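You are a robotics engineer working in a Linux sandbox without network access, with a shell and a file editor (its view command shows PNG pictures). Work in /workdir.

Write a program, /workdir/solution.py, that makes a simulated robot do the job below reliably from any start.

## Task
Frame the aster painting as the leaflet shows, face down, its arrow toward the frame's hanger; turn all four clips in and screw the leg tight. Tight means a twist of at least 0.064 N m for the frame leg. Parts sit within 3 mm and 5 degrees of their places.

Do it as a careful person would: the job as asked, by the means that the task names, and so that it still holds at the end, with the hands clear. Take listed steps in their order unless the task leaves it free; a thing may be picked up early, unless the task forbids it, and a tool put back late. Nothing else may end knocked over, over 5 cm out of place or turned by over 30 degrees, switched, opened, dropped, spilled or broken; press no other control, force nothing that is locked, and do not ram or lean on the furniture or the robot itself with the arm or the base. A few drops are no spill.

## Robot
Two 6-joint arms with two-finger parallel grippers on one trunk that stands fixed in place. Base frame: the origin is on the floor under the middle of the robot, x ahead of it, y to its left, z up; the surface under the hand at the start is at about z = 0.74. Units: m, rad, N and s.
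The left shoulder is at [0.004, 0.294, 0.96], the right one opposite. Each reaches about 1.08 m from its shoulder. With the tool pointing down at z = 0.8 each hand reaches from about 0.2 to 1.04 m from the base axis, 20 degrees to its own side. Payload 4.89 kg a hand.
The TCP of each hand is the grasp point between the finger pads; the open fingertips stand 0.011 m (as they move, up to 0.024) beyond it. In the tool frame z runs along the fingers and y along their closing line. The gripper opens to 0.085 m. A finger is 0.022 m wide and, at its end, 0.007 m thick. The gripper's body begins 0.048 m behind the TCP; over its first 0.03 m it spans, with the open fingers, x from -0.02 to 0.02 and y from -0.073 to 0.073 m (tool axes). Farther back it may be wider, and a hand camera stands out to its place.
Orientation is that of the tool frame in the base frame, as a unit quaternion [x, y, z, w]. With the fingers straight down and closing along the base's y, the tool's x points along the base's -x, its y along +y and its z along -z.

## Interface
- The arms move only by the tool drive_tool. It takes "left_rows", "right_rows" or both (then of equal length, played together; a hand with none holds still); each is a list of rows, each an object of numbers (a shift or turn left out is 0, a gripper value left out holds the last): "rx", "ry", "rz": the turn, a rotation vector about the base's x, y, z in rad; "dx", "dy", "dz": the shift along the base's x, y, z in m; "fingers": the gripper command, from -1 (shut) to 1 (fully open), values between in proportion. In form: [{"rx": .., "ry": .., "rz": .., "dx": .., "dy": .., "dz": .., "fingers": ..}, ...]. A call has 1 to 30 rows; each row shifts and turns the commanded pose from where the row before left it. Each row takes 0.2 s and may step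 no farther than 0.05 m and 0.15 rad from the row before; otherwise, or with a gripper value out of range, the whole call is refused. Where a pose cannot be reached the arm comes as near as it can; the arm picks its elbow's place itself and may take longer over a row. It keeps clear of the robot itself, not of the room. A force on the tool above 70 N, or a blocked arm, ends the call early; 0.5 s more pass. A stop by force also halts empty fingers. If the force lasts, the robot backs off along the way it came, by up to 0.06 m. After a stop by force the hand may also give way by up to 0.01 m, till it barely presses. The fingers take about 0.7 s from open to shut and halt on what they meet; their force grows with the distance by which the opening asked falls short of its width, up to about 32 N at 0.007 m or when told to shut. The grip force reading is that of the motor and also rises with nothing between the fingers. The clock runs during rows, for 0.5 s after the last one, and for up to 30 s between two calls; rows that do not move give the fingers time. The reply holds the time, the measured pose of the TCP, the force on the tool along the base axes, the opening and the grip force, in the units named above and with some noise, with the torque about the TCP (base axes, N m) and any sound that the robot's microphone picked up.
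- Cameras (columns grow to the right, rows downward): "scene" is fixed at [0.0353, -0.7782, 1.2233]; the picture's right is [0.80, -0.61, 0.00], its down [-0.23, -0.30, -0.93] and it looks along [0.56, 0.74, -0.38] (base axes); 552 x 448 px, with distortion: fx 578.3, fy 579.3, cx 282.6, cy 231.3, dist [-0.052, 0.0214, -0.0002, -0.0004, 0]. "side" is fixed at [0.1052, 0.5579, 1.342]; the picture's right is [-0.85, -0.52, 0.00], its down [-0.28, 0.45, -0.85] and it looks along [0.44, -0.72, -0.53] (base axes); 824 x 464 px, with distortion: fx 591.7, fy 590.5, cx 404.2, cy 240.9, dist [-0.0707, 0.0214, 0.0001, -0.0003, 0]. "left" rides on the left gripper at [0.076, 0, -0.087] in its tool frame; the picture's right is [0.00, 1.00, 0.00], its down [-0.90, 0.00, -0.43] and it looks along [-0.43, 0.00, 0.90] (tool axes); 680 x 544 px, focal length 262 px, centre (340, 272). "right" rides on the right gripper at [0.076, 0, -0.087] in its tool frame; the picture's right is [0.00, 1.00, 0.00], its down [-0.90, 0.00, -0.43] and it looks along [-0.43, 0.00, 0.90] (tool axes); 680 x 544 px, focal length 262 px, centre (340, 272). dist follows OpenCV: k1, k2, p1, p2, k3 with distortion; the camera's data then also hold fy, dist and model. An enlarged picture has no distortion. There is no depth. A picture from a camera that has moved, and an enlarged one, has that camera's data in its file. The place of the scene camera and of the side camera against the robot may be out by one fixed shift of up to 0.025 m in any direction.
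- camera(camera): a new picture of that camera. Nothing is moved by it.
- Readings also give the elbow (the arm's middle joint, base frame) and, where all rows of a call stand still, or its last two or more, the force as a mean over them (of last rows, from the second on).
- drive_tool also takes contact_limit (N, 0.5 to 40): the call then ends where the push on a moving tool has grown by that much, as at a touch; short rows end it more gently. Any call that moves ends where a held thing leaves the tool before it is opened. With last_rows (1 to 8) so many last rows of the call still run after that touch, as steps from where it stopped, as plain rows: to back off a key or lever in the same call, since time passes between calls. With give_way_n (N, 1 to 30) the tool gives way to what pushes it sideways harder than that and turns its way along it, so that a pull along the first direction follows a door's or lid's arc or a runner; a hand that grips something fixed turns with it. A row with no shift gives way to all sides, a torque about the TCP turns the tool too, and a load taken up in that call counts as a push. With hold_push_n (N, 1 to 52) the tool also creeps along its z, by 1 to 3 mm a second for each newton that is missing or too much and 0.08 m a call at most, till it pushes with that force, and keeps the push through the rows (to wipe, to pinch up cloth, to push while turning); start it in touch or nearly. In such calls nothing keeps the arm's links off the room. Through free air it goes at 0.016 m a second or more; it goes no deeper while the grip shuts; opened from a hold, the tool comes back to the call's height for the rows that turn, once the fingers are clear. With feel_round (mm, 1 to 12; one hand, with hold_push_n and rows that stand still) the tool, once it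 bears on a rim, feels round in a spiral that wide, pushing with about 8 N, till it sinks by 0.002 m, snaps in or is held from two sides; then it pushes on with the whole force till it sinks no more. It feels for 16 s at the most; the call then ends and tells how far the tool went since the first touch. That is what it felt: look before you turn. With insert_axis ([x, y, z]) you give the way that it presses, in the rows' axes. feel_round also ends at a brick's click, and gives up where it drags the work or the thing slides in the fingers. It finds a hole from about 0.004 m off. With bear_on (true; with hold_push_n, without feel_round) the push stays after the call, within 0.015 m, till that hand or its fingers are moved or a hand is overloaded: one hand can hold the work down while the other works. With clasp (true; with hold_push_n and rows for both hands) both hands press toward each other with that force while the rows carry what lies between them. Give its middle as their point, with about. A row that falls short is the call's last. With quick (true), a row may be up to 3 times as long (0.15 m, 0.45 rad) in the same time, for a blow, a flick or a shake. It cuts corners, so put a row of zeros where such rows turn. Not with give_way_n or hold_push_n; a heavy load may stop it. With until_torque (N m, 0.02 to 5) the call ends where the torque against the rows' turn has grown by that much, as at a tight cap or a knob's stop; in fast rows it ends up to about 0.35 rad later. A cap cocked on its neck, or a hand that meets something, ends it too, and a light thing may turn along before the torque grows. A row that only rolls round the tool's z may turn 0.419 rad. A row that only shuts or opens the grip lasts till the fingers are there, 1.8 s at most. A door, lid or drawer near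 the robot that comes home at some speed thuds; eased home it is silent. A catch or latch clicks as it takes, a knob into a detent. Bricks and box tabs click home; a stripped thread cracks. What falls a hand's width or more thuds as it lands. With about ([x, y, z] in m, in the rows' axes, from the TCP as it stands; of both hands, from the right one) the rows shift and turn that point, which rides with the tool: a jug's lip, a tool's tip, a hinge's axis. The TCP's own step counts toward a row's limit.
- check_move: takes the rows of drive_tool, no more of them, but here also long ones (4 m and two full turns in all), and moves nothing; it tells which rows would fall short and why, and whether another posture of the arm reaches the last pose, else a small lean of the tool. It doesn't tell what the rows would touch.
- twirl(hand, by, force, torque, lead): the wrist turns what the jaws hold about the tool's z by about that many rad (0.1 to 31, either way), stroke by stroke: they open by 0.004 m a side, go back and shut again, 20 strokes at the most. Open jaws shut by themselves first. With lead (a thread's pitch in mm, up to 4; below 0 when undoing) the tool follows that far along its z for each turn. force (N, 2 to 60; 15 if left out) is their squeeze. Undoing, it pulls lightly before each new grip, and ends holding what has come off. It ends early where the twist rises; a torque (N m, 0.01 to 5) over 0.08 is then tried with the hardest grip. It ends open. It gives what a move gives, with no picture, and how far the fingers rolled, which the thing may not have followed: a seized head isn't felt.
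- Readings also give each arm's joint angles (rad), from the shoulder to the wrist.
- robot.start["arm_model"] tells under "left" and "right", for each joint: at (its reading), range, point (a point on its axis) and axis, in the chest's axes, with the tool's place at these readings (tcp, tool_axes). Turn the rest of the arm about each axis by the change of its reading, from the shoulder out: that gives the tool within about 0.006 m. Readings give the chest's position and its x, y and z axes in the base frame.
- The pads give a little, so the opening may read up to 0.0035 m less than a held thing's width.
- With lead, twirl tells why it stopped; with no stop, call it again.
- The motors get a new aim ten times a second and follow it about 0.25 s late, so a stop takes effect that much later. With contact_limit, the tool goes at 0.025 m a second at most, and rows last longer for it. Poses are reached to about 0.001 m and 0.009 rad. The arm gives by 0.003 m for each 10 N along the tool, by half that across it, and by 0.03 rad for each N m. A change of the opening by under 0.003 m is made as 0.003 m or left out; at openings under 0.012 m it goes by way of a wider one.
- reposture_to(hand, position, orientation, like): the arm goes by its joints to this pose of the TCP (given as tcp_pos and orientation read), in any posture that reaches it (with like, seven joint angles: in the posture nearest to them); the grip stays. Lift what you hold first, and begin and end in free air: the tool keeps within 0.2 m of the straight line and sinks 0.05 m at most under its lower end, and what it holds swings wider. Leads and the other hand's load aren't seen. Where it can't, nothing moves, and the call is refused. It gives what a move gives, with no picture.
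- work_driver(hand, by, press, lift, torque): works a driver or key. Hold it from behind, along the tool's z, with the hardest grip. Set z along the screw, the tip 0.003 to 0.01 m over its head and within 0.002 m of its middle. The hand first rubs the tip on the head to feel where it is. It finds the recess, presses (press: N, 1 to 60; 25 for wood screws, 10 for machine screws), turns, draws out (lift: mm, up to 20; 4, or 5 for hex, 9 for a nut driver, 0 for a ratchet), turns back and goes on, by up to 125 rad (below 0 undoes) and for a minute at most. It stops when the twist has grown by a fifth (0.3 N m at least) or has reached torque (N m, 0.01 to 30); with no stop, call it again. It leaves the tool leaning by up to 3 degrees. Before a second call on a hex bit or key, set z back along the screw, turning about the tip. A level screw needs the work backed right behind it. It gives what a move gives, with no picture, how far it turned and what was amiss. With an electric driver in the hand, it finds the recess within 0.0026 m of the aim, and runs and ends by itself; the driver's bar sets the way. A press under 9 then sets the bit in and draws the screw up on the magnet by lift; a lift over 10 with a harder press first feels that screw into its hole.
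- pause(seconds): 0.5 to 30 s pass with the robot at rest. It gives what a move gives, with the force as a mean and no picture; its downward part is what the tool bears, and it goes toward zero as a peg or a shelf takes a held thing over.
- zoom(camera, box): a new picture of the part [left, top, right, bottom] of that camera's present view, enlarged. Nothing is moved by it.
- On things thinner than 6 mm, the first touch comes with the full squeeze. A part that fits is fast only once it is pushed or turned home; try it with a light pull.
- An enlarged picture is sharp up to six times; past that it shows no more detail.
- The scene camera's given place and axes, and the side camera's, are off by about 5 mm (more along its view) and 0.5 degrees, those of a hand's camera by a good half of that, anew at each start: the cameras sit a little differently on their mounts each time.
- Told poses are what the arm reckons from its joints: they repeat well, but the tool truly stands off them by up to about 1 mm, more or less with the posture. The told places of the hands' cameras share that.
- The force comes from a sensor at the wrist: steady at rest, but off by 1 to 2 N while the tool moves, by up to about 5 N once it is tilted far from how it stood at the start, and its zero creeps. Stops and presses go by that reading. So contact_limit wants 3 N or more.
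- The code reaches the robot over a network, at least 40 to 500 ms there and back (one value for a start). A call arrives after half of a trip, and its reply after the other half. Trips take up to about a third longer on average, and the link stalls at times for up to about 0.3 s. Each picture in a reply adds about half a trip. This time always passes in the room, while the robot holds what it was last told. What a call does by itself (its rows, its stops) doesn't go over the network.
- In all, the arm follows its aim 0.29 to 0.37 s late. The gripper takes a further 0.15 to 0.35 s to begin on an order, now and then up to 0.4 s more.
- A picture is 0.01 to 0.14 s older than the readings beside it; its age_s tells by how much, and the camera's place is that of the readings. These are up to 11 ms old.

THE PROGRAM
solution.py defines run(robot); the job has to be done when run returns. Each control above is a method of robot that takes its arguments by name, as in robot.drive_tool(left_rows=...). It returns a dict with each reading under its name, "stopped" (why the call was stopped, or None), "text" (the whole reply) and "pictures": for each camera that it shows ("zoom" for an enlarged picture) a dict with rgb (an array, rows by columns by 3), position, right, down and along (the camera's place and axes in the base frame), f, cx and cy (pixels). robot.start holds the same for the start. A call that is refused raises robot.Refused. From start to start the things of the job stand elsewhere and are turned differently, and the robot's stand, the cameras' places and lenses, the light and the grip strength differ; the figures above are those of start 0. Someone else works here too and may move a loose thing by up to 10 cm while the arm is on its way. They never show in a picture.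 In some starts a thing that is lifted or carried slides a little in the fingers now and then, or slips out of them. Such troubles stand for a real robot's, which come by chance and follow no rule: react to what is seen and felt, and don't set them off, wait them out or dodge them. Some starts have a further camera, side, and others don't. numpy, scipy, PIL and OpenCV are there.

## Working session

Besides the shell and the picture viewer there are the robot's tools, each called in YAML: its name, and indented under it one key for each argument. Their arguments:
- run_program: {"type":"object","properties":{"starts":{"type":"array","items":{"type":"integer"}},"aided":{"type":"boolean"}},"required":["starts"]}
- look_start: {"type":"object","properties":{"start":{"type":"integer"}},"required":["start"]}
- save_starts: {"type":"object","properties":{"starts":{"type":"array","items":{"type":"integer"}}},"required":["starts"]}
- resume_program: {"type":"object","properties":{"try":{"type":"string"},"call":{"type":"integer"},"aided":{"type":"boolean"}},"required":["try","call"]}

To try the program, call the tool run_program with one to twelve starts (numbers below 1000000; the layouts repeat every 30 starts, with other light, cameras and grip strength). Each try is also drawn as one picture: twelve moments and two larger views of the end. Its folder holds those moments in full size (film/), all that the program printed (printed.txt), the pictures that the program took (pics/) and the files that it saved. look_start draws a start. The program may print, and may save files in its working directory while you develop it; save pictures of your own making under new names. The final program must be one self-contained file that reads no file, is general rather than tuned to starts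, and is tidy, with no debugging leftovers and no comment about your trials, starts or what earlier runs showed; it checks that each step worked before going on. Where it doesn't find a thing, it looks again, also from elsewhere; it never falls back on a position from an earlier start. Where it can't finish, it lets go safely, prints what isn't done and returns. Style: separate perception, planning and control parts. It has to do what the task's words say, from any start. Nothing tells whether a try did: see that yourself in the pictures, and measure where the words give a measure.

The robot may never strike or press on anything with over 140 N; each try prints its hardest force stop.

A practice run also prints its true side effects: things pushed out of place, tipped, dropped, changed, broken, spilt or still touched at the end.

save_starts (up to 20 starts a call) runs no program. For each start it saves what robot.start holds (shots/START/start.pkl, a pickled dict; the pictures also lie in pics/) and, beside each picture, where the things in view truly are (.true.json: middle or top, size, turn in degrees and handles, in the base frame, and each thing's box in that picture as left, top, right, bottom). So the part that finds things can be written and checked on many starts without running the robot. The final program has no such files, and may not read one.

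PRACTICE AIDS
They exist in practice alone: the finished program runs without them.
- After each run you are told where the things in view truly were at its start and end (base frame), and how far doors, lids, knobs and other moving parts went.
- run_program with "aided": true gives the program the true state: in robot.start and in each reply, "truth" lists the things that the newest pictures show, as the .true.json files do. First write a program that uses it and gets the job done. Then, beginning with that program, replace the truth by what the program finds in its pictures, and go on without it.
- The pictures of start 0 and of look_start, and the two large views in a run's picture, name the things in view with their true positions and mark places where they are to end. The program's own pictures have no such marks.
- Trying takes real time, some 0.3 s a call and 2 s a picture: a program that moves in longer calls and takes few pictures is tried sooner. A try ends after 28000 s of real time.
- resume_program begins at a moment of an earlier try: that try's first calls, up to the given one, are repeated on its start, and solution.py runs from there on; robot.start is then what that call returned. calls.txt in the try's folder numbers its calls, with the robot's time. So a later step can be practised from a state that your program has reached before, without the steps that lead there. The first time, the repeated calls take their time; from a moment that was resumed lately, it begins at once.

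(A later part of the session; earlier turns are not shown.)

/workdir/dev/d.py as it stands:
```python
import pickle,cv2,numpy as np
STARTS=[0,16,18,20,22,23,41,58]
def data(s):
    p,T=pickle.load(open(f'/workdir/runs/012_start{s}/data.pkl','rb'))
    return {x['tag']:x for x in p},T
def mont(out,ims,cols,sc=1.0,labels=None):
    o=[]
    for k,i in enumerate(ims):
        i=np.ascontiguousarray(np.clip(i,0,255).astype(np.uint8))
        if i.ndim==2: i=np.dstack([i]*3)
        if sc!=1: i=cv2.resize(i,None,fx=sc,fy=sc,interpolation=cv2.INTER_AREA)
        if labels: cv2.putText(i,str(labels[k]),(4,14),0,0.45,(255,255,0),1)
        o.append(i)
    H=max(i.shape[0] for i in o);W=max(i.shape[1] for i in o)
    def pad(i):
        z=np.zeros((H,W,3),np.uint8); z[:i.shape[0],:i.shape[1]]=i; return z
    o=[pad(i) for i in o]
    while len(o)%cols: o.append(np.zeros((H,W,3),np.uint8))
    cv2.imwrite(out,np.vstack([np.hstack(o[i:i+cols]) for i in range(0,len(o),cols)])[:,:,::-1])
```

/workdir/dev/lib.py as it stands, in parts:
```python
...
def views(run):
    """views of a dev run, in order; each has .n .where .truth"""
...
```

run_program:
  starts: [13,14,15,17,19,21,24,25,26,27,28,29]
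  aided: true

```text
start 13: the program ran to its end; ended at 633 s after 227 calls; force stops 0; side effects: none; picture: runs/016_start13/film.png
truly, at the start (base frame, m): acrylic pane middle [0.345, -0.225, 0.799], turned -90.0 degrees; window mount middle [0.48, 0.255, 0.799], turned -90.0 degrees; aster painting middle [0.48, -0.225, 0.799], turned -90.0 degrees; frame backboard middle [0.341, 0.255, 0.799], turned -90.0 degrees; frame leg middle [0.31, -0.055, 0.788], turned -90.0 degrees; picture frame leaflet middle [0.699, 0.122, 0.873], turned -91.0 degrees; right turn clip middle [0.448, -0.068, 0.767], turned to 0.0 degrees (shut 0.0, open 90.0); left turn clip middle [0.452, 0.098, 0.767], turned to 0.0 degrees (shut 0.0, open 90.0); far turn clip middle [0.508, 0.047, 0.767], turned to 0.0 degrees (shut 0.0, open 90.0); near turn clip middle [0.392, -0.033, 0.767], turned to 0.0 degrees (shut 0.0, open 90.0); picture frame middle [0.45, 0.015, 0.757], turned -90.0 degrees
truly, at the end (base frame, m): acrylic pane middle [0.452, 0.018, 0.755], turned -91.0 degrees; window mount middle [0.452, 0.018, 0.757], turned -91.0 degrees; aster painting middle [0.452, 0.017, 0.759], turned -91.0 degrees; frame backboard middle [0.452, 0.018, 0.764], turned -91.0 degrees; frame leg middle [0.478, 0.018, 0.797], turned -91.0 degrees; left turn clip middle [0.446, 0.091, 0.767], turned to 89.8 degrees (shut 0.0, open 90.0); right turn clip middle [0.458, -0.055, 0.767], turned to 90.0 degrees (shut 0.0, open 90.0); near turn clip middle [0.403, -0.019, 0.767], turned to 90.3 degrees (shut 0.0, open 90.0); far turn clip middle [0.5, 0.059, 0.767], turned to 90.3 degrees (shut 0.0, open 90.0); picture frame leaflet middle [0.699, 0.122, 0.873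], turned -91.0 degrees
truly, parts that move: right turn clip turns from 0 (shut) to 90 (open) degrees: 0 at the start, 0 to 90 on the way, 90 at the end; left turn clip turns from 0 (shut) to 90 (open) degrees: 0 at the start, 0 to 89.8 on the way, 89.8 at the end; far turn clip turns from 0 (shut) to 90 (open) degrees: 0 at the start, 0 to 90.4 on the way, 90.3 at the end; near turn clip turns from 0 (shut) to 90 (open) degrees: 0 at the start, 0 to 90.3 on the way, 90.3 at the end
The painting is framed, the clips are turned in and the leg is tight.

start 14: the program ran to its end; ended at 623 s after 236 calls; force stops 0; side effects: none; picture: runs/016_start14/film.png
truly, at the start (base frame, m): acrylic pane middle [0.345, -0.325, 0.799], turned -90.0 degrees; window mount middle [0.48, 0.155, 0.799], turned -90.0 degrees; aster painting middle [0.48, -0.325, 0.799], turned -90.0 degrees; frame backboard middle [0.341, 0.155, 0.799], turned -90.0 degrees; frame leg middle [0.31, -0.155, 0.788], turned -90.0 degrees; far turn clip middle [0.508, -0.053, 0.767], turned to 0.0 degrees (shut 0.0, open 90.0); left turn clip middle [0.452, -0.002, 0.767], turned to 0.0 degrees (shut 0.0, open 90.0); picture frame leaflet middle [0.734, -0.173, 0.873], turned -95.0 degrees; right turn clip middle [0.448, -0.168, 0.767], turned to 0.0 degrees (shut 0.0, open 90.0); picture frame middle [0.45, -0.085, 0.757], turned -90.0 degrees; picture frame drawing board middle [0.42, -0.085, 0.75], turned -90.0 degrees; near turn clip middle [0.392, -0.133, 0.767], turned to 0.0 degrees (shut 0.0, open 90.0)
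truly, at the end (base frame, m): acrylic pane middle [0.451, -0.086, 0.755], turned -91.0 degrees; window mount middle [0.45, -0.085, 0.757], turned -91.0 degrees; aster painting middle [0.449, -0.085, 0.759], turned -91.0 degrees; frame backboard middle [0.45, -0.085, 0.764], turned -91.0 degrees; frame leg middle [0.476, -0.086, 0.797], turned -90.0 degrees; right turn clip middle [0.457, -0.158, 0.767], turned to 90.3 degrees (shut 0.0, open 90.0); left turn clip middle [0.443, -0.013, 0.767], turned to 90.1 degrees (shut 0.0, open 90.0); near turn clip middle [0.402, -0.123, 0.767], turned to 90.2 degrees (shut 0.0, open 90.0); far turn clip middle [0.498, -0.045, 0.767], turned to 89.5 degrees (shut 0.0, open 90.0)
truly, parts that move: far turn clip turns from 0 (shut) to 90 (open) degrees: 0 at the start, 0 to 89.6 on the way, 89.5 at the end; left turn clip turns from 0 (shut) to 90 (open) degrees: 0 at the start, 0 to 90.1 on the way, 90.1 at the end; right turn clip turns from 0 (shut) to 90 (open) degrees: 0 at the start, 0 to 90.3 on the way, 90.3 at the end; near turn clip turns from 0 (shut) to 90 (open) degrees: 0 at the start, 0 to 90.2 on the way, 90.2 at the end
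The painting is framed, the clips are turned in and the leg is tight.

start 15: the program ran to its end; ended at 606 s after 233 calls; force stops 0; side effects: none; picture: runs/016_start15/film.png
truly, at the start (base frame, m): acrylic pane middle [0.295, -0.175, 0.799], turned -90.0 degrees; window mount middle [0.43, 0.305, 0.799], turned -90.0 degrees; aster painting middle [0.43, -0.175, 0.799], turned -90.0 degrees; frame backboard middle [0.291, 0.305, 0.799], turned -90.0 degrees; frame leg middle [0.26, -0.005, 0.788], turned -90.0 degrees; picture frame leaflet middle [0.688, 0.095, 0.873], turned -97.0 degrees; right turn clip middle [0.398, -0.018, 0.767], turned to 0.0 degrees (shut 0.0, open 90.0); far turn clip middle [0.458, 0.097, 0.767], turned to 0.0 degrees (shut 0.0, open 90.0); left turn clip middle [0.402, 0.148, 0.767], turned to 0.0 degrees (shut 0.0, open 90.0); picture frame middle [0.4, 0.065, 0.757], turned -90.0 degrees; near turn clip middle [0.342, 0.017, 0.767], turned to 0.0 degrees (shut 0.0, open 90.0); light switch rocker middle [0.986, 0.4, 1.143], turned to 7.0 degrees (shut -7.0, open 7.0); picture frame drawing board middle [0.37, 0.065, 0.75], turned -90.0 degrees
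truly, at the end (base frame, m): acrylic pane middle [0.403, 0.054, 0.755], turned -90.0 degrees; window mount middle [0.403, 0.053, 0.757], turned -90.0 degrees; aster painting middle [0.403, 0.054, 0.759], turned -90.0 degrees; frame backboard middle [0.403, 0.053, 0.764], turned -89.0 degrees; frame leg middle [0.429, 0.054, 0.797], turned -91.0 degrees; right turn clip middle [0.411, -0.019, 0.767], turned to 90.6 degrees (shut 0.0, open 90.0); left turn clip middle [0.394, 0.126, 0.767], turned to 90.1 degrees (shut 0.0, open 90.0); near turn clip middle [0.355, 0.016, 0.767], turned to 90.2 degrees (shut 0.0, open 90.0); far turn clip middle [0.45, 0.096, 0.767], turned to 90.4 degrees (shut 0.0, open 90.0)
truly, parts that move: right turn clip turns from 0 (shut) to 90 (open) degrees: 0 at the start, 0 to 90.6 on the way, 90.6 at the end; far turn clip turns from 0 (shut) to 90 (open) degrees: 0 at the start, 0 to 90.4 on the way, 90.4 at the end; left turn clip turns from 0 (shut) to 90 (open) degrees: 0 at the start, 0 to 90.1 on the way, 90.1 at the end; near turn clip turns from 0 (shut) to 90 (open) degrees: 0 at the start, 0 to 90.2 on the way, 90.2 at the end; light switch rocker turns from -7 (shut) to 7 (open) degrees: 7 at the start, 7 to 7 on the way, 7 at the end
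The painting is framed, the clips are turned in and the leg is tight.

start 17: the program ran to its end; ended at 572 s after 230 calls; force stops 0; side effects: none; picture: runs/016_start17/film.png
truly, at the start (base frame, m): acrylic pane middle [0.345, -0.225, 0.799], turned -90.0 degrees; window mount middle [0.48, 0.255, 0.799], turned -90.0 degrees; aster painting middle [0.48, -0.225, 0.799], turned -90.0 degrees; frame backboard middle [0.341, 0.255, 0.799], turned -90.0 degrees; frame leg middle [0.31, -0.055, 0.788], turned -90.0 degrees; picture frame leaflet middle [0.719, -0.052, 0.873], turned -86.0 degrees; left turn clip middle [0.452, 0.098, 0.767], turned to 0.0 degrees (shut 0.0, open 90.0); far turn clip middle [0.508, 0.047, 0.767], turned to 0.0 degrees (shut 0.0, open 90.0); picture frame middle [0.45, 0.015, 0.757], turned -90.0 degrees; right turn clip middle [0.448, -0.068, 0.767], turned to 0.0 degrees (shut 0.0, open 90.0); picture frame drawing board middle [0.42, 0.015, 0.75], turned -90.0 degrees; near turn clip middle [0.392, -0.033, 0.767], turned to 0.0 degrees (shut 0.0, open 90.0)
truly, at the end (base frame, m): acrylic pane middle [0.448, 0.015, 0.755], turned -90.0 degrees; window mount middle [0.447, 0.015, 0.757], turned -90.0 degrees; aster painting middle [0.447, 0.015, 0.759], turned -90.0 degrees; frame backboard middle [0.447, 0.015, 0.764], turned -90.0 degrees; frame leg middle [0.473, 0.015, 0.797], turned -87.0 degrees; right turn clip middle [0.455, -0.058, 0.767], turned to 89.9 degrees (shut 0.0, open 90.0); left turn clip middle [0.44, 0.087, 0.767], turned to 90.0 degrees (shut 0.0, open 90.0); near turn clip middle [0.4, -0.023, 0.767], turned to 90.5 degrees (shut 0.0, open 90.0); far turn clip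 middle [0.495, 0.057, 0.767], turned to 90.0 degrees (shut 0.0, open 90.0)
truly, parts that move: left turn clip turns from 0 (shut) to 90 (open) degrees: 0 at the start, 0 to 90 on the way, 90 at the end; far turn clip turns from 0 (shut) to 90 (open) degrees: 0 at the start, 0 to 90 on the way, 90 at the end; right turn clip turns from 0 (shut) to 90 (open) degrees: 0 at the start, 0 to 89.9 on the way, 89.9 at the end; near turn clip turns from 0 (shut) to 90 (open) degrees: 0 at the start, 0 to 90.5 on the way, 90.5 at the end
The painting is framed, the clips are turned in and the leg is tight.

start 19: the program ran to its end; ended at 589 s after 234 calls; force stops 0; side effects: none; picture: runs/016_start19/film.png
truly, at the start (base frame, m): acrylic pane middle [0.295, -0.275, 0.799], turned -90.0 degrees; window mount middle [0.43, 0.205, 0.799], turned -90.0 degrees; aster painting middle [0.43, -0.275, 0.799], turned -90.0 degrees; frame backboard middle [0.291, 0.205, 0.799], turned -90.0 degrees; frame leg middle [0.26, -0.105, 0.788], turned -90.0 degrees; picture frame leaflet middle [0.677, -0.023, 0.873], turned -89.0 degrees; left turn clip middle [0.402, 0.048, 0.767], turned to 0.0 degrees (shut 0.0, open 90.0); far turn clip middle [0.458, -0.003, 0.767], turned to 0.0 degrees (shut 0.0, open 90.0); picture frame middle [0.4, -0.035, 0.757], turned -90.0 degrees; picture frame drawing board middle [0.37, -0.035, 0.75], turned -90.0 degrees; right turn clip middle [0.398, -0.118, 0.767], turned to 0.0 degrees (shut 0.0, open 90.0)
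truly, at the end (base frame, m): acrylic pane middle [0.398, -0.031, 0.755], turned -89.0 degrees; window mount middle [0.398, -0.031, 0.757], turned -89.0 degrees; aster painting middle [0.398, -0.03, 0.759], turned -89.0 degrees; frame backboard middle [0.397, -0.031, 0.764], turned -89.0 degrees; frame leg middle [0.423, -0.03, 0.797], turned -90.0 degrees; left turn clip middle [0.389, 0.042, 0.767], turned to 90.1 degrees (shut 0.0, open 90.0); right turn clip middle [0.407, -0.103, 0.767], turned to 90.3 degrees (shut 0.0, open 90.0); near turn clip middle [0.351, -0.069, 0.767], turned to 90.3 degrees (shut 0.0, open 90.0); far turn clip middle [0.444, 0.012, 0.767], turned to 90.0 degrees (shut 0.0, open 90.0)
truly, parts that move: left turn clip turns from 0 (shut) to 90 (open) degrees: 0 at the start, 0 to 90.1 on the way, 90.1 at the end; far turn clip turns from 0 (shut) to 90 (open) degrees: 0 at the start, 0 to 90 on the way, 90 at the end; right turn clip turns from 0 (shut) to 90 (open) degrees: 0 at the start, 0 to 90.3 on the way, 90.3 at the end; near turn clip turns from 0 (shut) to 90 (open) degrees: 0 at the start, 0 to 90.3 on the way, 90.3 at the end
The painting is framed, the clips are turned in and the leg is tight.

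start 21: the program ran to its end; ended at 556 s after 230 calls; force stops 0; side effects: none; picture: runs/016_start21/film.png
truly, at the start (base frame, m): acrylic pane middle [0.295, -0.225, 0.799], turned -90.0 degrees; window mount middle [0.43, 0.255, 0.799], turned -90.0 degrees; aster painting middle [0.43, -0.225, 0.799], turned -90.0 degrees; frame backboard middle [0.291, 0.255, 0.799], turned -90.0 degrees; frame leg middle [0.26, -0.055, 0.788], turned -90.0 degrees; picture frame leaflet middle [0.674, 0.105, 0.873], turned -101.0 degrees; left turn clip middle [0.402, 0.098, 0.767], turned to 0.0 degrees (shut 0.0, open 90.0); far turn clip middle [0.458, 0.047, 0.767], turned to 0.0 degrees (shut 0.0, open 90.0); picture frame middle [0.4, 0.015, 0.757], turned -90.0 degrees; right turn clip middle [0.398, -0.068, 0.767], turned to 0.0 degrees (shut 0.0, open 90.0); picture frame drawing board middle [0.37, 0.015, 0.75], turned -90.0 degrees; near turn clip middle [0.342, -0.033, 0.767], turned to 0.0 degrees (shut 0.0, open 90.0)
truly, at the end (base frame, m): acrylic pane middle [0.394, 0.006, 0.755], turned -89.0 degrees; window mount middle [0.393, 0.007, 0.757], turned -89.0 degrees; aster painting middle [0.393, 0.006, 0.759], turned -89.0 degrees; frame backboard middle [0.393, 0.006, 0.764], turned -89.0 degrees; frame leg middle [0.419, 0.007, 0.797], turned -89.0 degrees; right turn clip middle [0.403, -0.066, 0.767], turned to 89.3 degrees (shut 0.0, open 90.0); left turn clip middle [0.384, 0.078, 0.767], turned to 90.6 degrees (shut 0.0, open 90.0); near turn clip middle [0.347, -0.033, 0.767], turned to 90.0 degrees (shut 0.0, open 90.0); far turn clip middle [0.44, 0.049, 0.767], turned to 89.9 degrees (shut 0.0, open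 90.0)
truly, parts that move: left turn clip turns from 0 (shut) to 90 (open) degrees: 0 at the start, 0 to 90.6 on the way, 90.6 at the end; far turn clip turns from 0 (shut) to 90 (open) degrees: 0 at the start, 0 to 89.9 on the way, 89.9 at the end; right turn clip turns from 0 (shut) to 90 (open) degrees: 0 at the start, 0 to 89.4 on the way, 89.3 at the end; near turn clip turns from 0 (shut) to 90 (open) degrees: 0 at the start, 0 to 90 on the way, 90 at the end
The painting is framed, the clips are turned in and the leg is tight.

start 24: the program ran to its end; ended at 656 s after 232 calls; force stops 0; side effects: none; picture: runs/016_start24/film.png
truly, at the start (base frame, m): acrylic pane middle [0.295, -0.225, 0.799], turned -90.0 degrees; window mount middle [0.43, 0.255, 0.799], turned -90.0 degrees; aster painting middle [0.43, -0.225, 0.799], turned -90.0 degrees; frame backboard middle [0.291, 0.255, 0.799], turned -90.0 degrees; frame leg middle [0.26, -0.055, 0.788], turned -90.0 degrees; picture frame leaflet middle [0.673, 0.066, 0.873], turned -95.0 degrees; far turn clip middle [0.458, 0.047, 0.767], turned to 0.0 degrees (shut 0.0, open 90.0); left turn clip middle [0.402, 0.098, 0.767], turned to 0.0 degrees (shut 0.0, open 90.0); light switch rocker middle [0.985, 0.35, 1.143], turned to 7.0 degrees (shut -7.0, open 7.0); picture frame middle [0.4, 0.015, 0.757], turned -90.0 degrees; right turn clip middle [0.398, -0.068, 0.767], turned to 0.0 degrees (shut 0.0, open 90.0)
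truly, at the end (base frame, m): acrylic pane middle [0.399, 0.021, 0.755], turned -91.0 degrees; window mount middle [0.399, 0.021, 0.757], turned -92.0 degrees; aster painting middle [0.398, 0.021, 0.759], turned -92.0 degrees; frame backboard middle [0.399, 0.021, 0.764], turned -91.0 degrees; frame leg middle [0.425, 0.02, 0.797], turned -91.0 degrees; left turn clip middle [0.392, 0.094, 0.767], turned to 90.1 degrees (shut 0.0, open 90.0); right turn clip middle [0.405, -0.052, 0.767], turned to 89.6 degrees (shut 0.0, open 90.0); near turn clip middle [0.35, -0.016, 0.767], turned to 89.9 degrees (shut 0.0, open 90.0); far turn clip middle [0.447, 0.062, 0.767], turned to 89.7 degrees (shut 0.0, open 90.0)
truly, parts that move: far turn clip turns from 0 (shut) to 90 (open) degrees: 0 at the start, 0 to 89.7 on the way, 89.7 at the end; left turn clip turns from 0 (shut) to 90 (open) degrees: 0 at the start, 0 to 90.1 on the way, 90.1 at the end; light switch rocker turns from -7 (shut) to 7 (open) degrees: 7 at the start, 7 to 7 on the way, 7 at the end; right turn clip turns from 0 (shut) to 90 (open) degrees: 0 at the start, 0 to 89.6 on the way, 89.6 at the end; near turn clip turns from 0 (shut) to 90 (open) degrees: 0 at the start, 0 to 89.9 on the way, 89.9 at the end
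The painting is framed, the clips are turned in and the leg is tight.

start 25: the program ran to its end; ended at 422 s after 216 calls; force stops 0; side effects: none; picture: runs/016_start25/film.png
truly, at the start (base frame, m): acrylic pane middle [0.295, -0.225, 0.799], turned -90.0 degrees; window mount middle [0.43, 0.255, 0.799], turned -90.0 degrees; aster painting middle [0.43, -0.225, 0.799], turned -90.0 degrees; frame backboard middle [0.291, 0.255, 0.799], turned -90.0 degrees; frame leg middle [0.26, -0.055, 0.788], turned -90.0 degrees; picture frame leaflet middle [0.64, 0.105, 0.873], turned -89.0 degrees; left turn clip middle [0.402, 0.098, 0.767], turned to 0.0 degrees (shut 0.0, open 90.0); far turn clip middle [0.458, 0.047, 0.767], turned to 0.0 degrees (shut 0.0, open 90.0); right turn clip middle [0.398, -0.068, 0.767], turned to 0.0 degrees (shut 0.0, open 90.0); picture frame middle [0.4, 0.015, 0.757], turned -90.0 degrees; near turn clip middle [0.342, -0.033, 0.767], turned to 0.0 degrees (shut 0.0, open 90.0)
truly, at the end (base frame, m): acrylic pane middle [0.402, 0.016, 0.755], turned -90.0 degrees; window mount middle [0.402, 0.016, 0.757], turned -89.0 degrees; aster painting middle [0.402, 0.016, 0.759], turned -89.0 degrees; frame backboard middle [0.401, 0.015, 0.764], turned -89.0 degrees; frame leg middle [0.26, -0.055, 0.788], turned -90.0 degrees; right turn clip middle [0.4, -0.067, 0.767], turned to 0.0 degrees (shut 0.0, open 90.0); left turn clip middle [0.393, 0.088, 0.767], turned to 89.5 degrees (shut 0.0, open 90.0); near turn clip middle [0.355, -0.023, 0.767], turned to 89.8 degrees (shut 0.0, open 90.0); far turn clip middle [0.449, 0.058, 0.767], turned to 89.6 degrees (shut 0.0, open 90.0); picture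 frame leaflet middle [0.64, 0.105, 0.873], turned -89.0 degrees
truly, parts that move: left turn clip turns from 0 (shut) to 90 (open) degrees: 0 at the start, 0 to 89.5 on the way, 89.5 at the end; far turn clip turns from 0 (shut) to 90 (open) degrees: 0 at the start, 0 to 90.3 on the way, 89.6 at the end; right turn clip turns from 0 (shut) to 90 (open) degrees: 0 at the start, 0 to 0 on the way, 0 at the end; near turn clip turns from 0 (shut) to 90 (open) degrees: 0 at the start, 0 to 89.8 on the way, 89.8 at the end
Stopped: not all four clips are turned in. Not done: turning the clips in, screwing the leg on.

start 26: the program ran to its end; ended at 402 s after 183 calls; force stops 0; side effects: none; picture: runs/016_start26/film.png
truly, at the start (base frame, m): acrylic pane middle [0.295, -0.175, 0.799], turned -90.0 degrees; window mount middle [0.43, 0.305, 0.799], turned -90.0 degrees; aster painting middle [0.43, -0.175, 0.799], turned -90.0 degrees; frame backboard middle [0.291, 0.305, 0.799], turned -90.0 degrees; frame leg middle [0.26, -0.005, 0.788], turned -90.0 degrees; picture frame leaflet middle [0.69, 0.112, 0.873], turned -100.0 degrees; light switch rocker middle [0.986, 0.4, 1.143], turned to 7.0 degrees (shut -7.0, open 7.0); right turn clip middle [0.398, -0.018, 0.767], turned to 0.0 degrees (shut 0.0, open 90.0); left turn clip middle [0.402, 0.148, 0.767], turned to 0.0 degrees (shut 0.0, open 90.0); far turn clip middle [0.458, 0.097, 0.767], turned to 0.0 degrees (shut 0.0, open 90.0); picture frame middle [0.4, 0.065, 0.757], turned -90.0 degrees; picture frame drawing board middle [0.37, 0.065, 0.75], turned -90.0 degrees
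truly, at the end (base frame, m): acrylic pane middle [0.4, 0.064, 0.755], turned -90.0 degrees; window mount middle [0.4, 0.064, 0.757], turned -90.0 degrees; aster painting middle [0.4, 0.064, 0.759], turned -90.0 degrees; frame backboard middle [0.399, 0.061, 0.767], turned -90.0 degrees; frame leg middle [0.26, -0.005, 0.788], turned -90.0 degrees; left turn clip middle [0.402, 0.147, 0.767], turned to 0.0 degrees (shut 0.0, open 90.0); right turn clip middle [0.397, -0.019, 0.767], turned to 0.0 degrees (shut 0.0, open 90.0); near turn clip middle [0.342, 0.016, 0.767], turned to 0.0 degrees (shut 0.0, open 90.0); far turn clip middle [0.457, 0.096, 0.767], turned to 0.0 degrees (shut 0.0, open 90.0)
truly, parts that move: light switch rocker turns from -7 (shut) to 7 (open) degrees: 7 at the start, 7 to 7 on the way, 7 at the end; right turn clip turns from 0 (shut) to 90 (open) degrees: 0 at the start, 0 to 0 on the way, 0 at the end; left turn clip turns from 0 (shut) to 90 (open) degrees: 0 at the start, 0 to 0 on the way, 0 at the end; far turn clip turns from 0 (shut) to 90 (open) degrees: 0 at the start, 0 to 0 on the way, 0 at the end; near turn clip turns from 0 (shut) to 90 (open) degrees: 0 at the start, 0 to 0 on the way, 0 at the end
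Stopped: the backboard doesn't lie flat in the frame. Not done: laying in the backboard, turning the clips in, screwing the leg on.

start 27: the program ran to its end; ended at 166 s after 85 calls; force stops 0; side effects: none; picture: runs/016_start27/film.png
truly, at the start (base frame, m): acrylic pane middle [0.295, -0.225, 0.799], turned -90.0 degrees; window mount middle [0.43, 0.255, 0.799], turned -90.0 degrees; aster painting middle [0.43, -0.225, 0.799], turned -90.0 degrees; frame backboard middle [0.291, 0.255, 0.799], turned -90.0 degrees; frame leg middle [0.26, -0.055, 0.788], turned -90.0 degrees; picture frame leaflet middle [0.673, -0.027, 0.873], turned -97.0 degrees; right turn clip middle [0.398, -0.068, 0.767], turned to 0.0 degrees (shut 0.0, open 90.0); far turn clip middle [0.458, 0.047, 0.767], turned to 0.0 degrees (shut 0.0, open 90.0); left turn clip middle [0.402, 0.098, 0.767], turned to 0.0 degrees (shut 0.0, open 90.0); near turn clip middle [0.342, -0.033, 0.767], turned to 0.0 degrees (shut 0.0, open 90.0); picture frame middle [0.4, 0.015, 0.757], turned -90.0 degrees; picture frame drawing board middle [0.37, 0.015, 0.75], turned -90.0 degrees; light switch rocker middle [0.986, 0.35, 1.143], turned to 7.0 degrees (shut -7.0, open 7.0)
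truly, at the end (base frame, m): acrylic pane middle [0.4, 0.018, 0.755], turned -90.0 degrees; window mount middle [0.43, 0.255, 0.799], turned -90.0 degrees; aster painting middle [0.43, -0.225, 0.799], turned -90.0 degrees; frame backboard middle [0.29, 0.255, 0.799], turned -90.0 degrees; frame leg middle [0.26, -0.055, 0.788], turned -90.0 degrees; left turn clip middle [0.403, 0.1, 0.767], turned to 0.0 degrees (shut 0.0, open 90.0); right turn clip middle [0.398, -0.066, 0.767], turned to 0.0 degrees (shut 0.0, open 90.0); near turn clip middle [0.342, -0.031, 0.767], turned to 0.0 degrees (shut 0.0, open 90.0); far turn clip middle [0.458, 0.049, 0.767], turned to 0.0 degrees (shut 0.0, open 90.0)
truly, parts that move: right turn clip turns from 0 (shut) to 90 (open) degrees: 0 at the start, 0 to 0 on the way, 0 at the end; far turn clip turns from 0 (shut) to 90 (open) degrees: 0 at the start, 0 to 0 on the way, 0 at the end; left turn clip turns from 0 (shut) to 90 (open) degrees: 0 at the start, 0 to 0 on the way, 0 at the end; near turn clip turns from 0 (shut) to 90 (open) degrees: 0 at the start, 0 to 0 on the way, 0 at the end; light switch rocker turns from -7 (shut) to 7 (open) degrees: 7 at the start, 7 to 7 on the way, 7 at the end
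Stopped: the pane doesn't lie flat in the frame. Not done: laying in the pane, laying in the mount, laying in the painting, laying in the backboard, turning the clips in, screwing the leg on.

start 28: the program ran to its end; ended at 609 s after 234 calls; force stops 0; side effects: none; picture: runs/016_start28/film.png
truly, at the start (base frame, m): acrylic pane middle [0.345, -0.325, 0.799], turned -90.0 degrees; window mount middle [0.48, 0.155, 0.799], turned -90.0 degrees; aster painting middle [0.48, -0.325, 0.799], turned -90.0 degrees; frame backboard middle [0.341, 0.155, 0.799], turned -90.0 degrees; frame leg middle [0.31, -0.155, 0.788], turned -90.0 degrees; left turn clip middle [0.452, -0.002, 0.767], turned to 0.0 degrees (shut 0.0, open 90.0); far turn clip middle [0.508, -0.053, 0.767], turned to 0.0 degrees (shut 0.0, open 90.0); picture frame leaflet middle [0.692, -0.125, 0.873], turned -90.0 degrees; picture frame middle [0.45, -0.085, 0.757], turned -90.0 degrees; picture frame drawing board middle [0.42, -0.085, 0.75], turned -90.0 degrees; near turn clip middle [0.392, -0.133, 0.767], turned to 0.0 degrees (shut 0.0, open 90.0); right turn clip middle [0.448, -0.168, 0.767], turned to 0.0 degrees (shut 0.0, open 90.0)
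truly, at the end (base frame, m): acrylic pane middle [0.446, -0.083, 0.755], turned -88.0 degrees; window mount middle [0.445, -0.083, 0.757], turned -88.0 degrees; aster painting middle [0.445, -0.083, 0.759], turned -87.0 degrees; frame backboard middle [0.445, -0.083, 0.764], turned -88.0 degrees; frame leg middle [0.471, -0.082, 0.797], turned -93.0 degrees; right turn clip middle [0.457, -0.155, 0.767], turned to 92.9 degrees (shut 0.0, open 90.0); left turn clip middle [0.435, -0.011, 0.767], turned to 90.3 degrees (shut 0.0, open 90.0); near turn clip middle [0.399, -0.123, 0.767], turned to 90.3 degrees (shut 0.0, open 90.0); far turn clip middle [0.491, -0.039, 0.767], turned to 90.4 degrees (shut 0.0, open 90.0)
truly, parts that move: left turn clip turns from 0 (shut) to 90 (open) degrees: 0 at the start, 0 to 90.4 on the way, 90.3 at the end; far turn clip turns from 0 (shut) to 90 (open) degrees: 0 at the start, 0 to 90.4 on the way, 90.4 at the end; near turn clip turns from 0 (shut) to 90 (open) degrees: 0 at the start, 0 to 90.3 on the way, 90.3 at the end; right turn clip turns from 0 (shut) to 90 (open) degrees: 0 at the start, 0 to 92.9 on the way, 92.9 at the end
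The painting is framed, the clips are turned in and the leg is tight.

start 29: the program ran to its end; ended at 585 s after 233 calls; force stops 0; side effects: none; picture: runs/016_start29/film.png
truly, at the start (base frame, m): acrylic pane middle [0.295, -0.175, 0.799], turned -90.0 degrees; window mount middle [0.43, 0.305, 0.799], turned -90.0 degrees; aster painting middle [0.43, -0.175, 0.799], turned -90.0 degrees; frame backboard middle [0.291, 0.305, 0.799], turned -90.0 degrees; frame leg middle [0.26, -0.005, 0.788], turned -90.0 degrees; picture frame leaflet middle [0.656, 0.12, 0.873], turned -84.0 degrees; right turn clip middle [0.398, -0.018, 0.767], turned to 0.0 degrees (shut 0.0, open 90.0); left turn clip middle [0.402, 0.148, 0.767], turned to 0.0 degrees (shut 0.0, open 90.0); far turn clip middle [0.458, 0.097, 0.767], turned to 0.0 degrees (shut 0.0, open 90.0); near turn clip middle [0.342, 0.017, 0.767], turned to 0.0 degrees (shut 0.0, open 90.0); picture frame middle [0.4, 0.065, 0.757], turned -90.0 degrees; picture frame drawing board middle [0.37, 0.065, 0.75], turned -90.0 degrees; light switch rocker middle [0.986, 0.4, 1.143], turned to 7.0 degrees (shut -7.0, open 7.0)
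truly, at the end (base frame, m): acrylic pane middle [0.397, 0.061, 0.755], turned -87.0 degrees; window mount middle [0.397, 0.06, 0.757], turned -87.0 degrees; aster painting middle [0.397, 0.06, 0.759], turned -88.0 degrees; frame backboard middle [0.397, 0.06, 0.764], turned -87.0 degrees; frame leg middle [0.423, 0.062, 0.797], turned -82.0 degrees; right turn clip middle [0.408, -0.011, 0.767], turned to 90.9 degrees (shut 0.0, open 90.0); left turn clip middle [0.385, 0.133, 0.767], turned to 89.7 degrees (shut 0.0, open 90.0); near turn clip middle [0.351, 0.02, 0.767], turned to 90.0 degrees (shut 0.0, open 90.0); far turn clip middle [0.442, 0.105, 0.767], turned to 89.7 degrees (shut 0.0, open 90.0)
truly, parts that move: right turn clip turns from 0 (shut) to 90 (open) degrees: 0 at the start, 0 to 90.9 on the way, 90.9 at the end; left turn clip turns from 0 (shut) to 90 (open) degrees: 0 at the start, 0 to 89.7 on the way, 89.7 at the end; far turn clip turns from 0 (shut) to 90 (open) degrees: 0 at the start, 0 to 89.7 on the way, 89.7 at the end; near turn clip turns from 0 (shut) to 90 (open) degrees: 0 at the start, 0 to 90 on the way, 90 at the end; light switch rocker turns from -7 (shut) to 7 (open) degrees: 7 at the start, 7 to 7 on the way, 7 at the end
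The painting is framed, the clips are turned in and the leg is tight.
```

```bash
cd /workdir && grep -E "find_clips" runs/016_start25/log.txt | cut -c1-200 | head -8; echo; tail -24 runs/016_start27/log.txt | sed -E 's/ M\[[^]]*\]//' | cut -c1-200; echo; grep -c "held thing" runs/016_*/log.txt | tr '\n' ' '
```

```text
    = find_clips [Clip([58.4 42. ],-86), Clip([-8.  82.8],-90), Clip([-58.  -37.6],88)]
    = find_clips [Clip([58.4 42. ],-86), Clip([-8.  83.2],-88), Clip([-58.  -37.6],88)]
    = find_clips [Clip([58.4 42. ],-1), Clip([-8.  82.8],-90), Clip([-58.  -37.6],88)]
    = find_clips [Clip([58.4 42. ],-0), Clip([-8.4 82.8],-1), Clip([-58. -38.],88)]
    = find_clips [Clip([58.4 42. ],-1), Clip([-8.  82.8],0), Clip([-58.  -37.6],0)]
    = find_clips [Clip([58.4 42. ],-1), Clip([-8.4 82.8],-1), Clip([-58.  -37.6],1)]
    = find_clips [Clip([58.4 42. ],-1), Clip([-8.  82.8],0), Clip([-58.  -37.6],0)]
    = find_clips [Clip([58.4 42. ],-1), Clip([-8.4 82.8],-1), Clip([-58.  -37.6],1)]

      T near turn clip [0.342, -0.031, 0.767] 0.0
      T left turn clip [0.402, 0.1, 0.767] 0.0
      T right turn clip [0.397, -0.066, 0.767] 0.0
    = fit_wooden_top P([398.4  16.8 763.6] x[1. 0. 0.] z[0. 0. 1.])
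72 <lambda>>lay_in>lay_down drive r t136 p[395.7  16.  848.5] F[-2.2, 0.7, 0.5] gap 2.0/38 q7 -0.8
73 <lambda>>lay_in>lay_down drive r t137 p[395.3  16.9 848.6] F[-2.7, 0.7, 0.6] gap 20.0/0 q7 -0.8
74 <lambda>>lay_in>lay_down drive r t143 p[337.7  15.5 795.9] F[-2.1, 0.6, 0.6] gap 20.0/0 q7 -0.7
75 <lambda>>lay_in>lay_down drive r t144 p[337.3  15.4 835.4] F[-2.4, 0.3, 1.1] gap 20.0/0 q7 -0.7
76 <lambda>>lay_in>check_seat>view_frame>see_frame><lambda> drive r t146 p[398.   62.9 897. ] F[0.0, 0.1, -0.1] gap 85.2/0 q7 -0.8
77 <lambda>>lay_in>check_seat>view_frame>see_frame camer
      T acrylic pane [0.4, 0.018, 0.755] -90.0 0
      T left turn clip [0.403, 0.1, 0.767] 0.0
      T right turn clip [0.398, -0.066, 0.767] 0.0
    = fit_wooden_top P([398.7  17.  763.6] x[ 1. -0.  0.] z[0. 0. 1.])
78 <lambda>>lay_in>check_seat drive r t150 p[439.3  75.2 794.2] F[0.0, -0.1, 0.1] gap 0.0/36 q7 -0.9
79 <lambda>>lay_in>check_seat drive r t153 p[439.5  74.7 779.2] F[0.1, -0.4, 0.9] gap 0.0/35 q7 -0.9 || stopped in row 12 (right hand): the force on the tool changed by as much as was asked; the comma
80 <lambda>>lay_in>check_seat drive r t154 p[439.5  74.7 779.3] F[-0.2, -0.4, 0.3] gap 0.0/35 q7 -0.9 || stopped in row 3 (right hand): the force on the tool changed by as much as was asked; the comma
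    = height 0.7556
81 <lambda>>lay_in>check_seat drive r t156 p[358.8 -41.1 793.7] F[0.5, -0.2, 0.1] gap 0.0/36 q7 -1.0
82 <lambda>>lay_in>check_seat drive r t159 p[358.4 -40.8 781.2] F[0.1, 0.2, 0.7] gap 0.0/36 q7 -0.9 || stopped in row 11 (right hand): the force on the tool changed by as much as was asked; the comman
83 <lambda>>lay_in>check_seat drive r t160 p[358.3 -40.8 781.2] F[-0.4, -0.5, 0.6] gap 0.0/36 q7 -0.9 || stopped in row 3 (right hand): the force on the tool changed by as much as was asked; the comma
    = height 0.7575
84 park drive l t162 p[ 367.5  365.1 1047. ] F[-0.4, 0.0, 0.2] gap 85.2/0 q7 -0.3
85 park drive r t166 p[ 366.8 -334.7 1048.3] F[0.1, 0.1, 0.1] gap 0.0/37 q7 -0.2

runs/016_start13/log.txt:0 runs/016_start14/log.txt:0 runs/016_start15/log.txt:0 runs/016_start17/log.txt:0 runs/016_start19/log.txt:0 runs/016_start21/log.txt:0 runs/016_start24/log.txt:0 runs/016_start25/log.txt:0 runs/016_start26/log.txt:1 runs/016_start27/log.txt:0 runs/016_start28/log.txt:0 runs/016_start29/log.txt:0 
```

```bash
cd /workdir && tail -48 runs/016_start26/log.txt | sed -E 's/ M\[[^]]*\]//; s/the force on the tool changed.*/TOUCH/' | cut -c1-190
```

```text
150 <lambda>>lay_in>take_sheet>view_frame>see_frame><lambda> drive l t333 p[397.3  17.8 897. ] F[0.1, 0.2, 0.3] gap 84.7/0 q7 -0.9
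151 <lambda>>lay_in>take_sheet>view_frame>see_frame camer
    = fit_wooden_top P([399.6  64.8 763.7] x[1.    0.002 0.   ] z[0. 0. 1.])
    = find_clips [Clip([58.4 42. ],-87), Clip([-8.  83.2],-89), Clip([-58. -38.],89), Clip([  8.  -82.8],-93)]
152 <lambda>>lay_in>take_sheet>measure_stand drive l t336 p[295.8 231.1 932.5] F[0.6, -0.1, -0.2] gap 84.7/0 q7 -1.3
153 <lambda>>lay_in>take_sheet>measure_stand camer
    = fit_wooden_top None
154 <lambda>>lay_in>take_sheet>measure_stand drive l t338 p[296.8 231.5 932.6] F[0.3, -0.2, 0.1] gap 84.7/0 q7 -1.3
155 <lambda>>lay_in>take_sheet>measure_stand camer
    = fit_wooden_top None
156 <lambda>>lay_in>take_sheet>inspect drive l t342 p[280.8 307.5 952.9] F[0.2, -0.4, 0.1] gap 84.7/0 q7 -0.1
157 <lambda>>lay_in>take_sheet>inspect camer
    = fit_standing P([292.  303.9 798.6] x[-0.054 -0.001  0.999] z[-0.998 -0.019 -0.054])
    = read_face [backboard, P([292.  303.9 798.6] x[-0.054 -0.001  0.999] z[-0.998 -0.019 -0.054])]
158 <lambda>>lay_in>take_sheet drive l t347 p[295.6 278.2 881.5] F[0.4, 0.2, 0.4] gap 25.2/0 q7 -1.5
159 <lambda>>lay_in>take_sheet drive l t350 p[294.3 278.8 855.4] F[0.3, -0.2, 0.3] gap 25.2/0 q7 -1.5
160 <lambda>>lay_in>take_sheet drive l t352 p[294.9 279.  855.3] F[0.5, 0.1, 0.5] gap 3.1/38 q7 -1.5
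161 <lambda>>lay_in>take_sheet drive l t353 p[295.1 278.9 875.7] F[0.1, -0.1, -0.5] gap 2.7/38 q7 -1.5
162 <lambda>>lay_in>lay_down>see_frame>over>carry drive l t357 p[406.4  41.4 897.8] F[0.0, -0.2, -0.5] gap 2.7/38 q7 -0.7
163 <lambda>>lay_in>lay_down>see_frame camer
      T frame backboard [0.396, 0.063, 0.838] -73.0 90
    = fit_wooden_top P([399.5  64.9 763.7] x[1.    0.002 0.   ] z[0. 0. 1.])
164 <lambda>>lay_in>lay_down drive l t359 p[406.4  41.5 879.4] F[0.3, 0.0, 0.0] gap 2.7/38 q7 -0.7
165 <lambda>>lay_in>lay_down drive l t361 p[407.   41.1 874.2] F[0.1, 0.4, 0.9] gap 2.7/38 q7 -0.7 || stopped in row 10 (left hand): TOUCH
166 <lambda>>lay_in>lay_down drive l t363 p[407.   41.1 874.2] F[0.1, 0.2, 0.8] gap 2.7/38 q7 -0.7 || stopped in row 4 (left hand): TOUCH
167 <lambda>>lay_in>lay_down drive l t365 p[399.7  39.9 875.5] F[0.1, 0.0, -0.4] gap 2.7/37 q7 -1.0
168 <lambda>>lay_in>lay_down drive l t367 p[399.1  37.8 874.8] F[0.1, -0.1, -0.3] gap 2.7/38 q7 -1.0
169 <lambda>>lay_in>lay_down camer
      T frame backboard [0.396, 0.062, 0.815] -90.0 90
    = fit_wooden_top P([399.6  65.1 763.7] x[1.    0.002 0.   ] z[0. 0. 1.])
170 <lambda>>lay_in>lay_down drive l t370 p[406.7  38.  860.5] F[-0.6, -1.3, -1.0] gap 2.7/38 q7 -1.2
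171 <lambda>>lay_in>lay_down drive l t372 p[406.7  37.9 860.5] F[-0.6, -1.4, -0.3] gap 20.1/0 q7 -1.2
172 <lambda>>lay_in>lay_down drive l t378 p[461.6  39.3 795.5] F[-0.7, -1.8, -0.5] gap 20.1/0 q7 -1.2
173 <lambda>>lay_in>lay_down drive l t379 p[461.9  39.1 835.6] F[-0.5, -1.8, -0.6] gap 20.1/0 q7 -1.2
174 <lambda>>lay_in>check_seat>view_frame>see_frame><lambda> drive l t382 p[399.7  19.1 896.9] F[0.1, -0.5, 0.2] gap 85.3/0 q7 -1.0
175 <lambda>>lay_in>check_seat>view_frame>see_frame camer
      T frame backboard [0.399, 0.061, 0.767] -90.0 2
    = fit_wooden_top P([399.4  65.  763.7] x[1.    0.002 0.   ] z[0. 0. 1.])
176 <lambda>>lay_in>check_seat drive l t385 p[438.9 123.1 801.5] F[0.0, -0.4, 0.7] gap 0.0/24 q7 -1.2
177 <lambda>>lay_in>check_seat drive l t388 p[439.2 122.9 787. ] F[-0.1, 0.3, 1.0] gap 0.0/32 q7 -1.2 || stopped in row 12 (left hand): TOUCH
178 <lambda>>lay_in>check_seat drive l t390 p[439.2 122.8 787.1] F[0.6, -0.2, 0.8] gap 0.0/33 q7 -1.2 || stopped in row 4 (left hand): TOUCH
    = height 0.7634
179 <lambda>>lay_in>check_seat drive l t392 p[359.    7.3 801.4] F[0.2, -0.1, 0.2] gap 0.0/24 q7 -0.9
180 <lambda>>lay_in>check_seat drive l t395 p[359.1   7.  790.8] F[0.3, -0.3, 1.0] gap 0.0/24 q7 -0.9 || stopped in row 10 (left hand): TOUCH
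181 <lambda>>lay_in>check_seat drive l t396 p[359.2   6.9 790.8] F[0.2, -0.1, 1.2] gap 0.0/25 q7 -0.9 || stopped in row 4 (left hand): TOUCH
    = height 0.7671
182 park drive l t400 p[ 369.8  412.9 1048.1] F[0.1, -0.4, 0.5] gap 0.0/24 q7 -0.4
183 park drive r t402 p[ 370.1 -287.7 1048. ] F[0.9, -0.3, 0.6] gap 0.0/34 q7 -0.0
```

```bash
cd /workdir && grep -h "held thing" runs/016_*/log.txt | cut -c1-330; for r in runs/015_* runs/016_*; do echo -n "$r takes $(grep -c 'take_sheet>inspect camer' $r/log.txt) standfail $(grep -A3 'measure_stand camer' $r/log.txt | grep -c 'fit_wooden_top None') otherNone $(grep -c 'fit_wooden_top None' $r/log.txt) h: "; grep "= height" $r/log.txt | awk '{printf "%.1f ", $3*1000}'; echo; done
```

```text
93 <lambda>>lay_in>take_sheet drive l t196 p[430.1 303.5 875.2] F[0.0, 0.3, -0.2] M[-0.06, 0.0, -0.02] gap 0.0/35 q7 -1.6 || stopped in row 4 (left hand): the held thing left the tool; the commanded pose is now the measured one
runs/015_start5 takes 4 standfail 4 otherNone 4 h: 747.8 748.2 756.8 756.2 757.4 757.7 759.8 759.7 762.3 762.5 
runs/015_start8 takes 4 standfail 2 otherNone 2 h: 748.8 748.3 756.7 756.3 758.7 758.5 760.1 760.0 763.4 763.2 
runs/016_start13 takes 4 standfail 2 otherNone 2 h: 748.0 748.2 756.2 756.1 757.9 757.8 759.8 759.9 762.8 762.6 
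runs/016_start14 takes 4 standfail 4 otherNone 4 h: 748.2 748.6 756.6 756.3 758.0 758.0 760.3 760.0 762.9 762.8 
runs/016_start15 takes 4 standfail 4 otherNone 4 h: 748.5 748.3 756.1 756.2 758.0 758.0 759.7 759.7 762.9 763.0 
runs/016_start17 takes 4 standfail 2 otherNone 2 h: 748.3 748.0 755.9 756.1 758.0 758.1 759.6 759.8 762.9 762.8 
runs/016_start19 takes 5 standfail 2 otherNone 2 h: 747.6 747.9 756.2 755.9 757.4 757.2 759.7 759.8 761.9 761.9 
runs/016_start21 takes 4 standfail 2 otherNone 2 h: 748.3 747.9 755.8 756.0 758.0 758.1 759.6 759.7 762.8 762.8 
runs/016_start24 takes 5 standfail 2 otherNone 2 h: 748.3 748.2 756.3 756.3 758.1 758.1 760.0 760.0 763.1 763.0 
runs/016_start25 takes 4 standfail 2 otherNone 2 h: 748.3 748.1 756.1 756.2 758.0 758.2 759.9 759.8 762.7 762.9 
runs/016_start26 takes 5 standfail 2 otherNone 2 h: 747.7 747.7 755.7 755.5 757.8 757.8 759.2 759.5 763.4 767.1 
runs/016_start27 takes 1 standfail 0 otherNone 0 h: 748.4 747.6 755.6 757.5 
runs/016_start28 takes 4 standfail 4 otherNone 4 h: 748.2 748.4 756.4 756.5 758.1 758.1 760.1 760.0 762.9 762.8 
runs/016_start29 takes 4 standfail 4 otherNone 4 h: 748.0 748.2 756.2 756.2 758.0 758.0 759.9 760.0 762.6 762.6 
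```

```bash
cd /workdir/dev && cat > t6.py <<'E'
from lib import *
vs={v.n:v for v in views('016_start26')}
a=[vs[n]().raw for n in (153,163,169,175)]
v25=[v for v in views('016_start25') if 'turn_clips' in v.where][0]().raw
v27=views('016_start27')[-1]().raw
mont('../tmp/a.png',a+[v25,v27],3,0.75)
E
python3 t6.py
```

```text
(no output)
```

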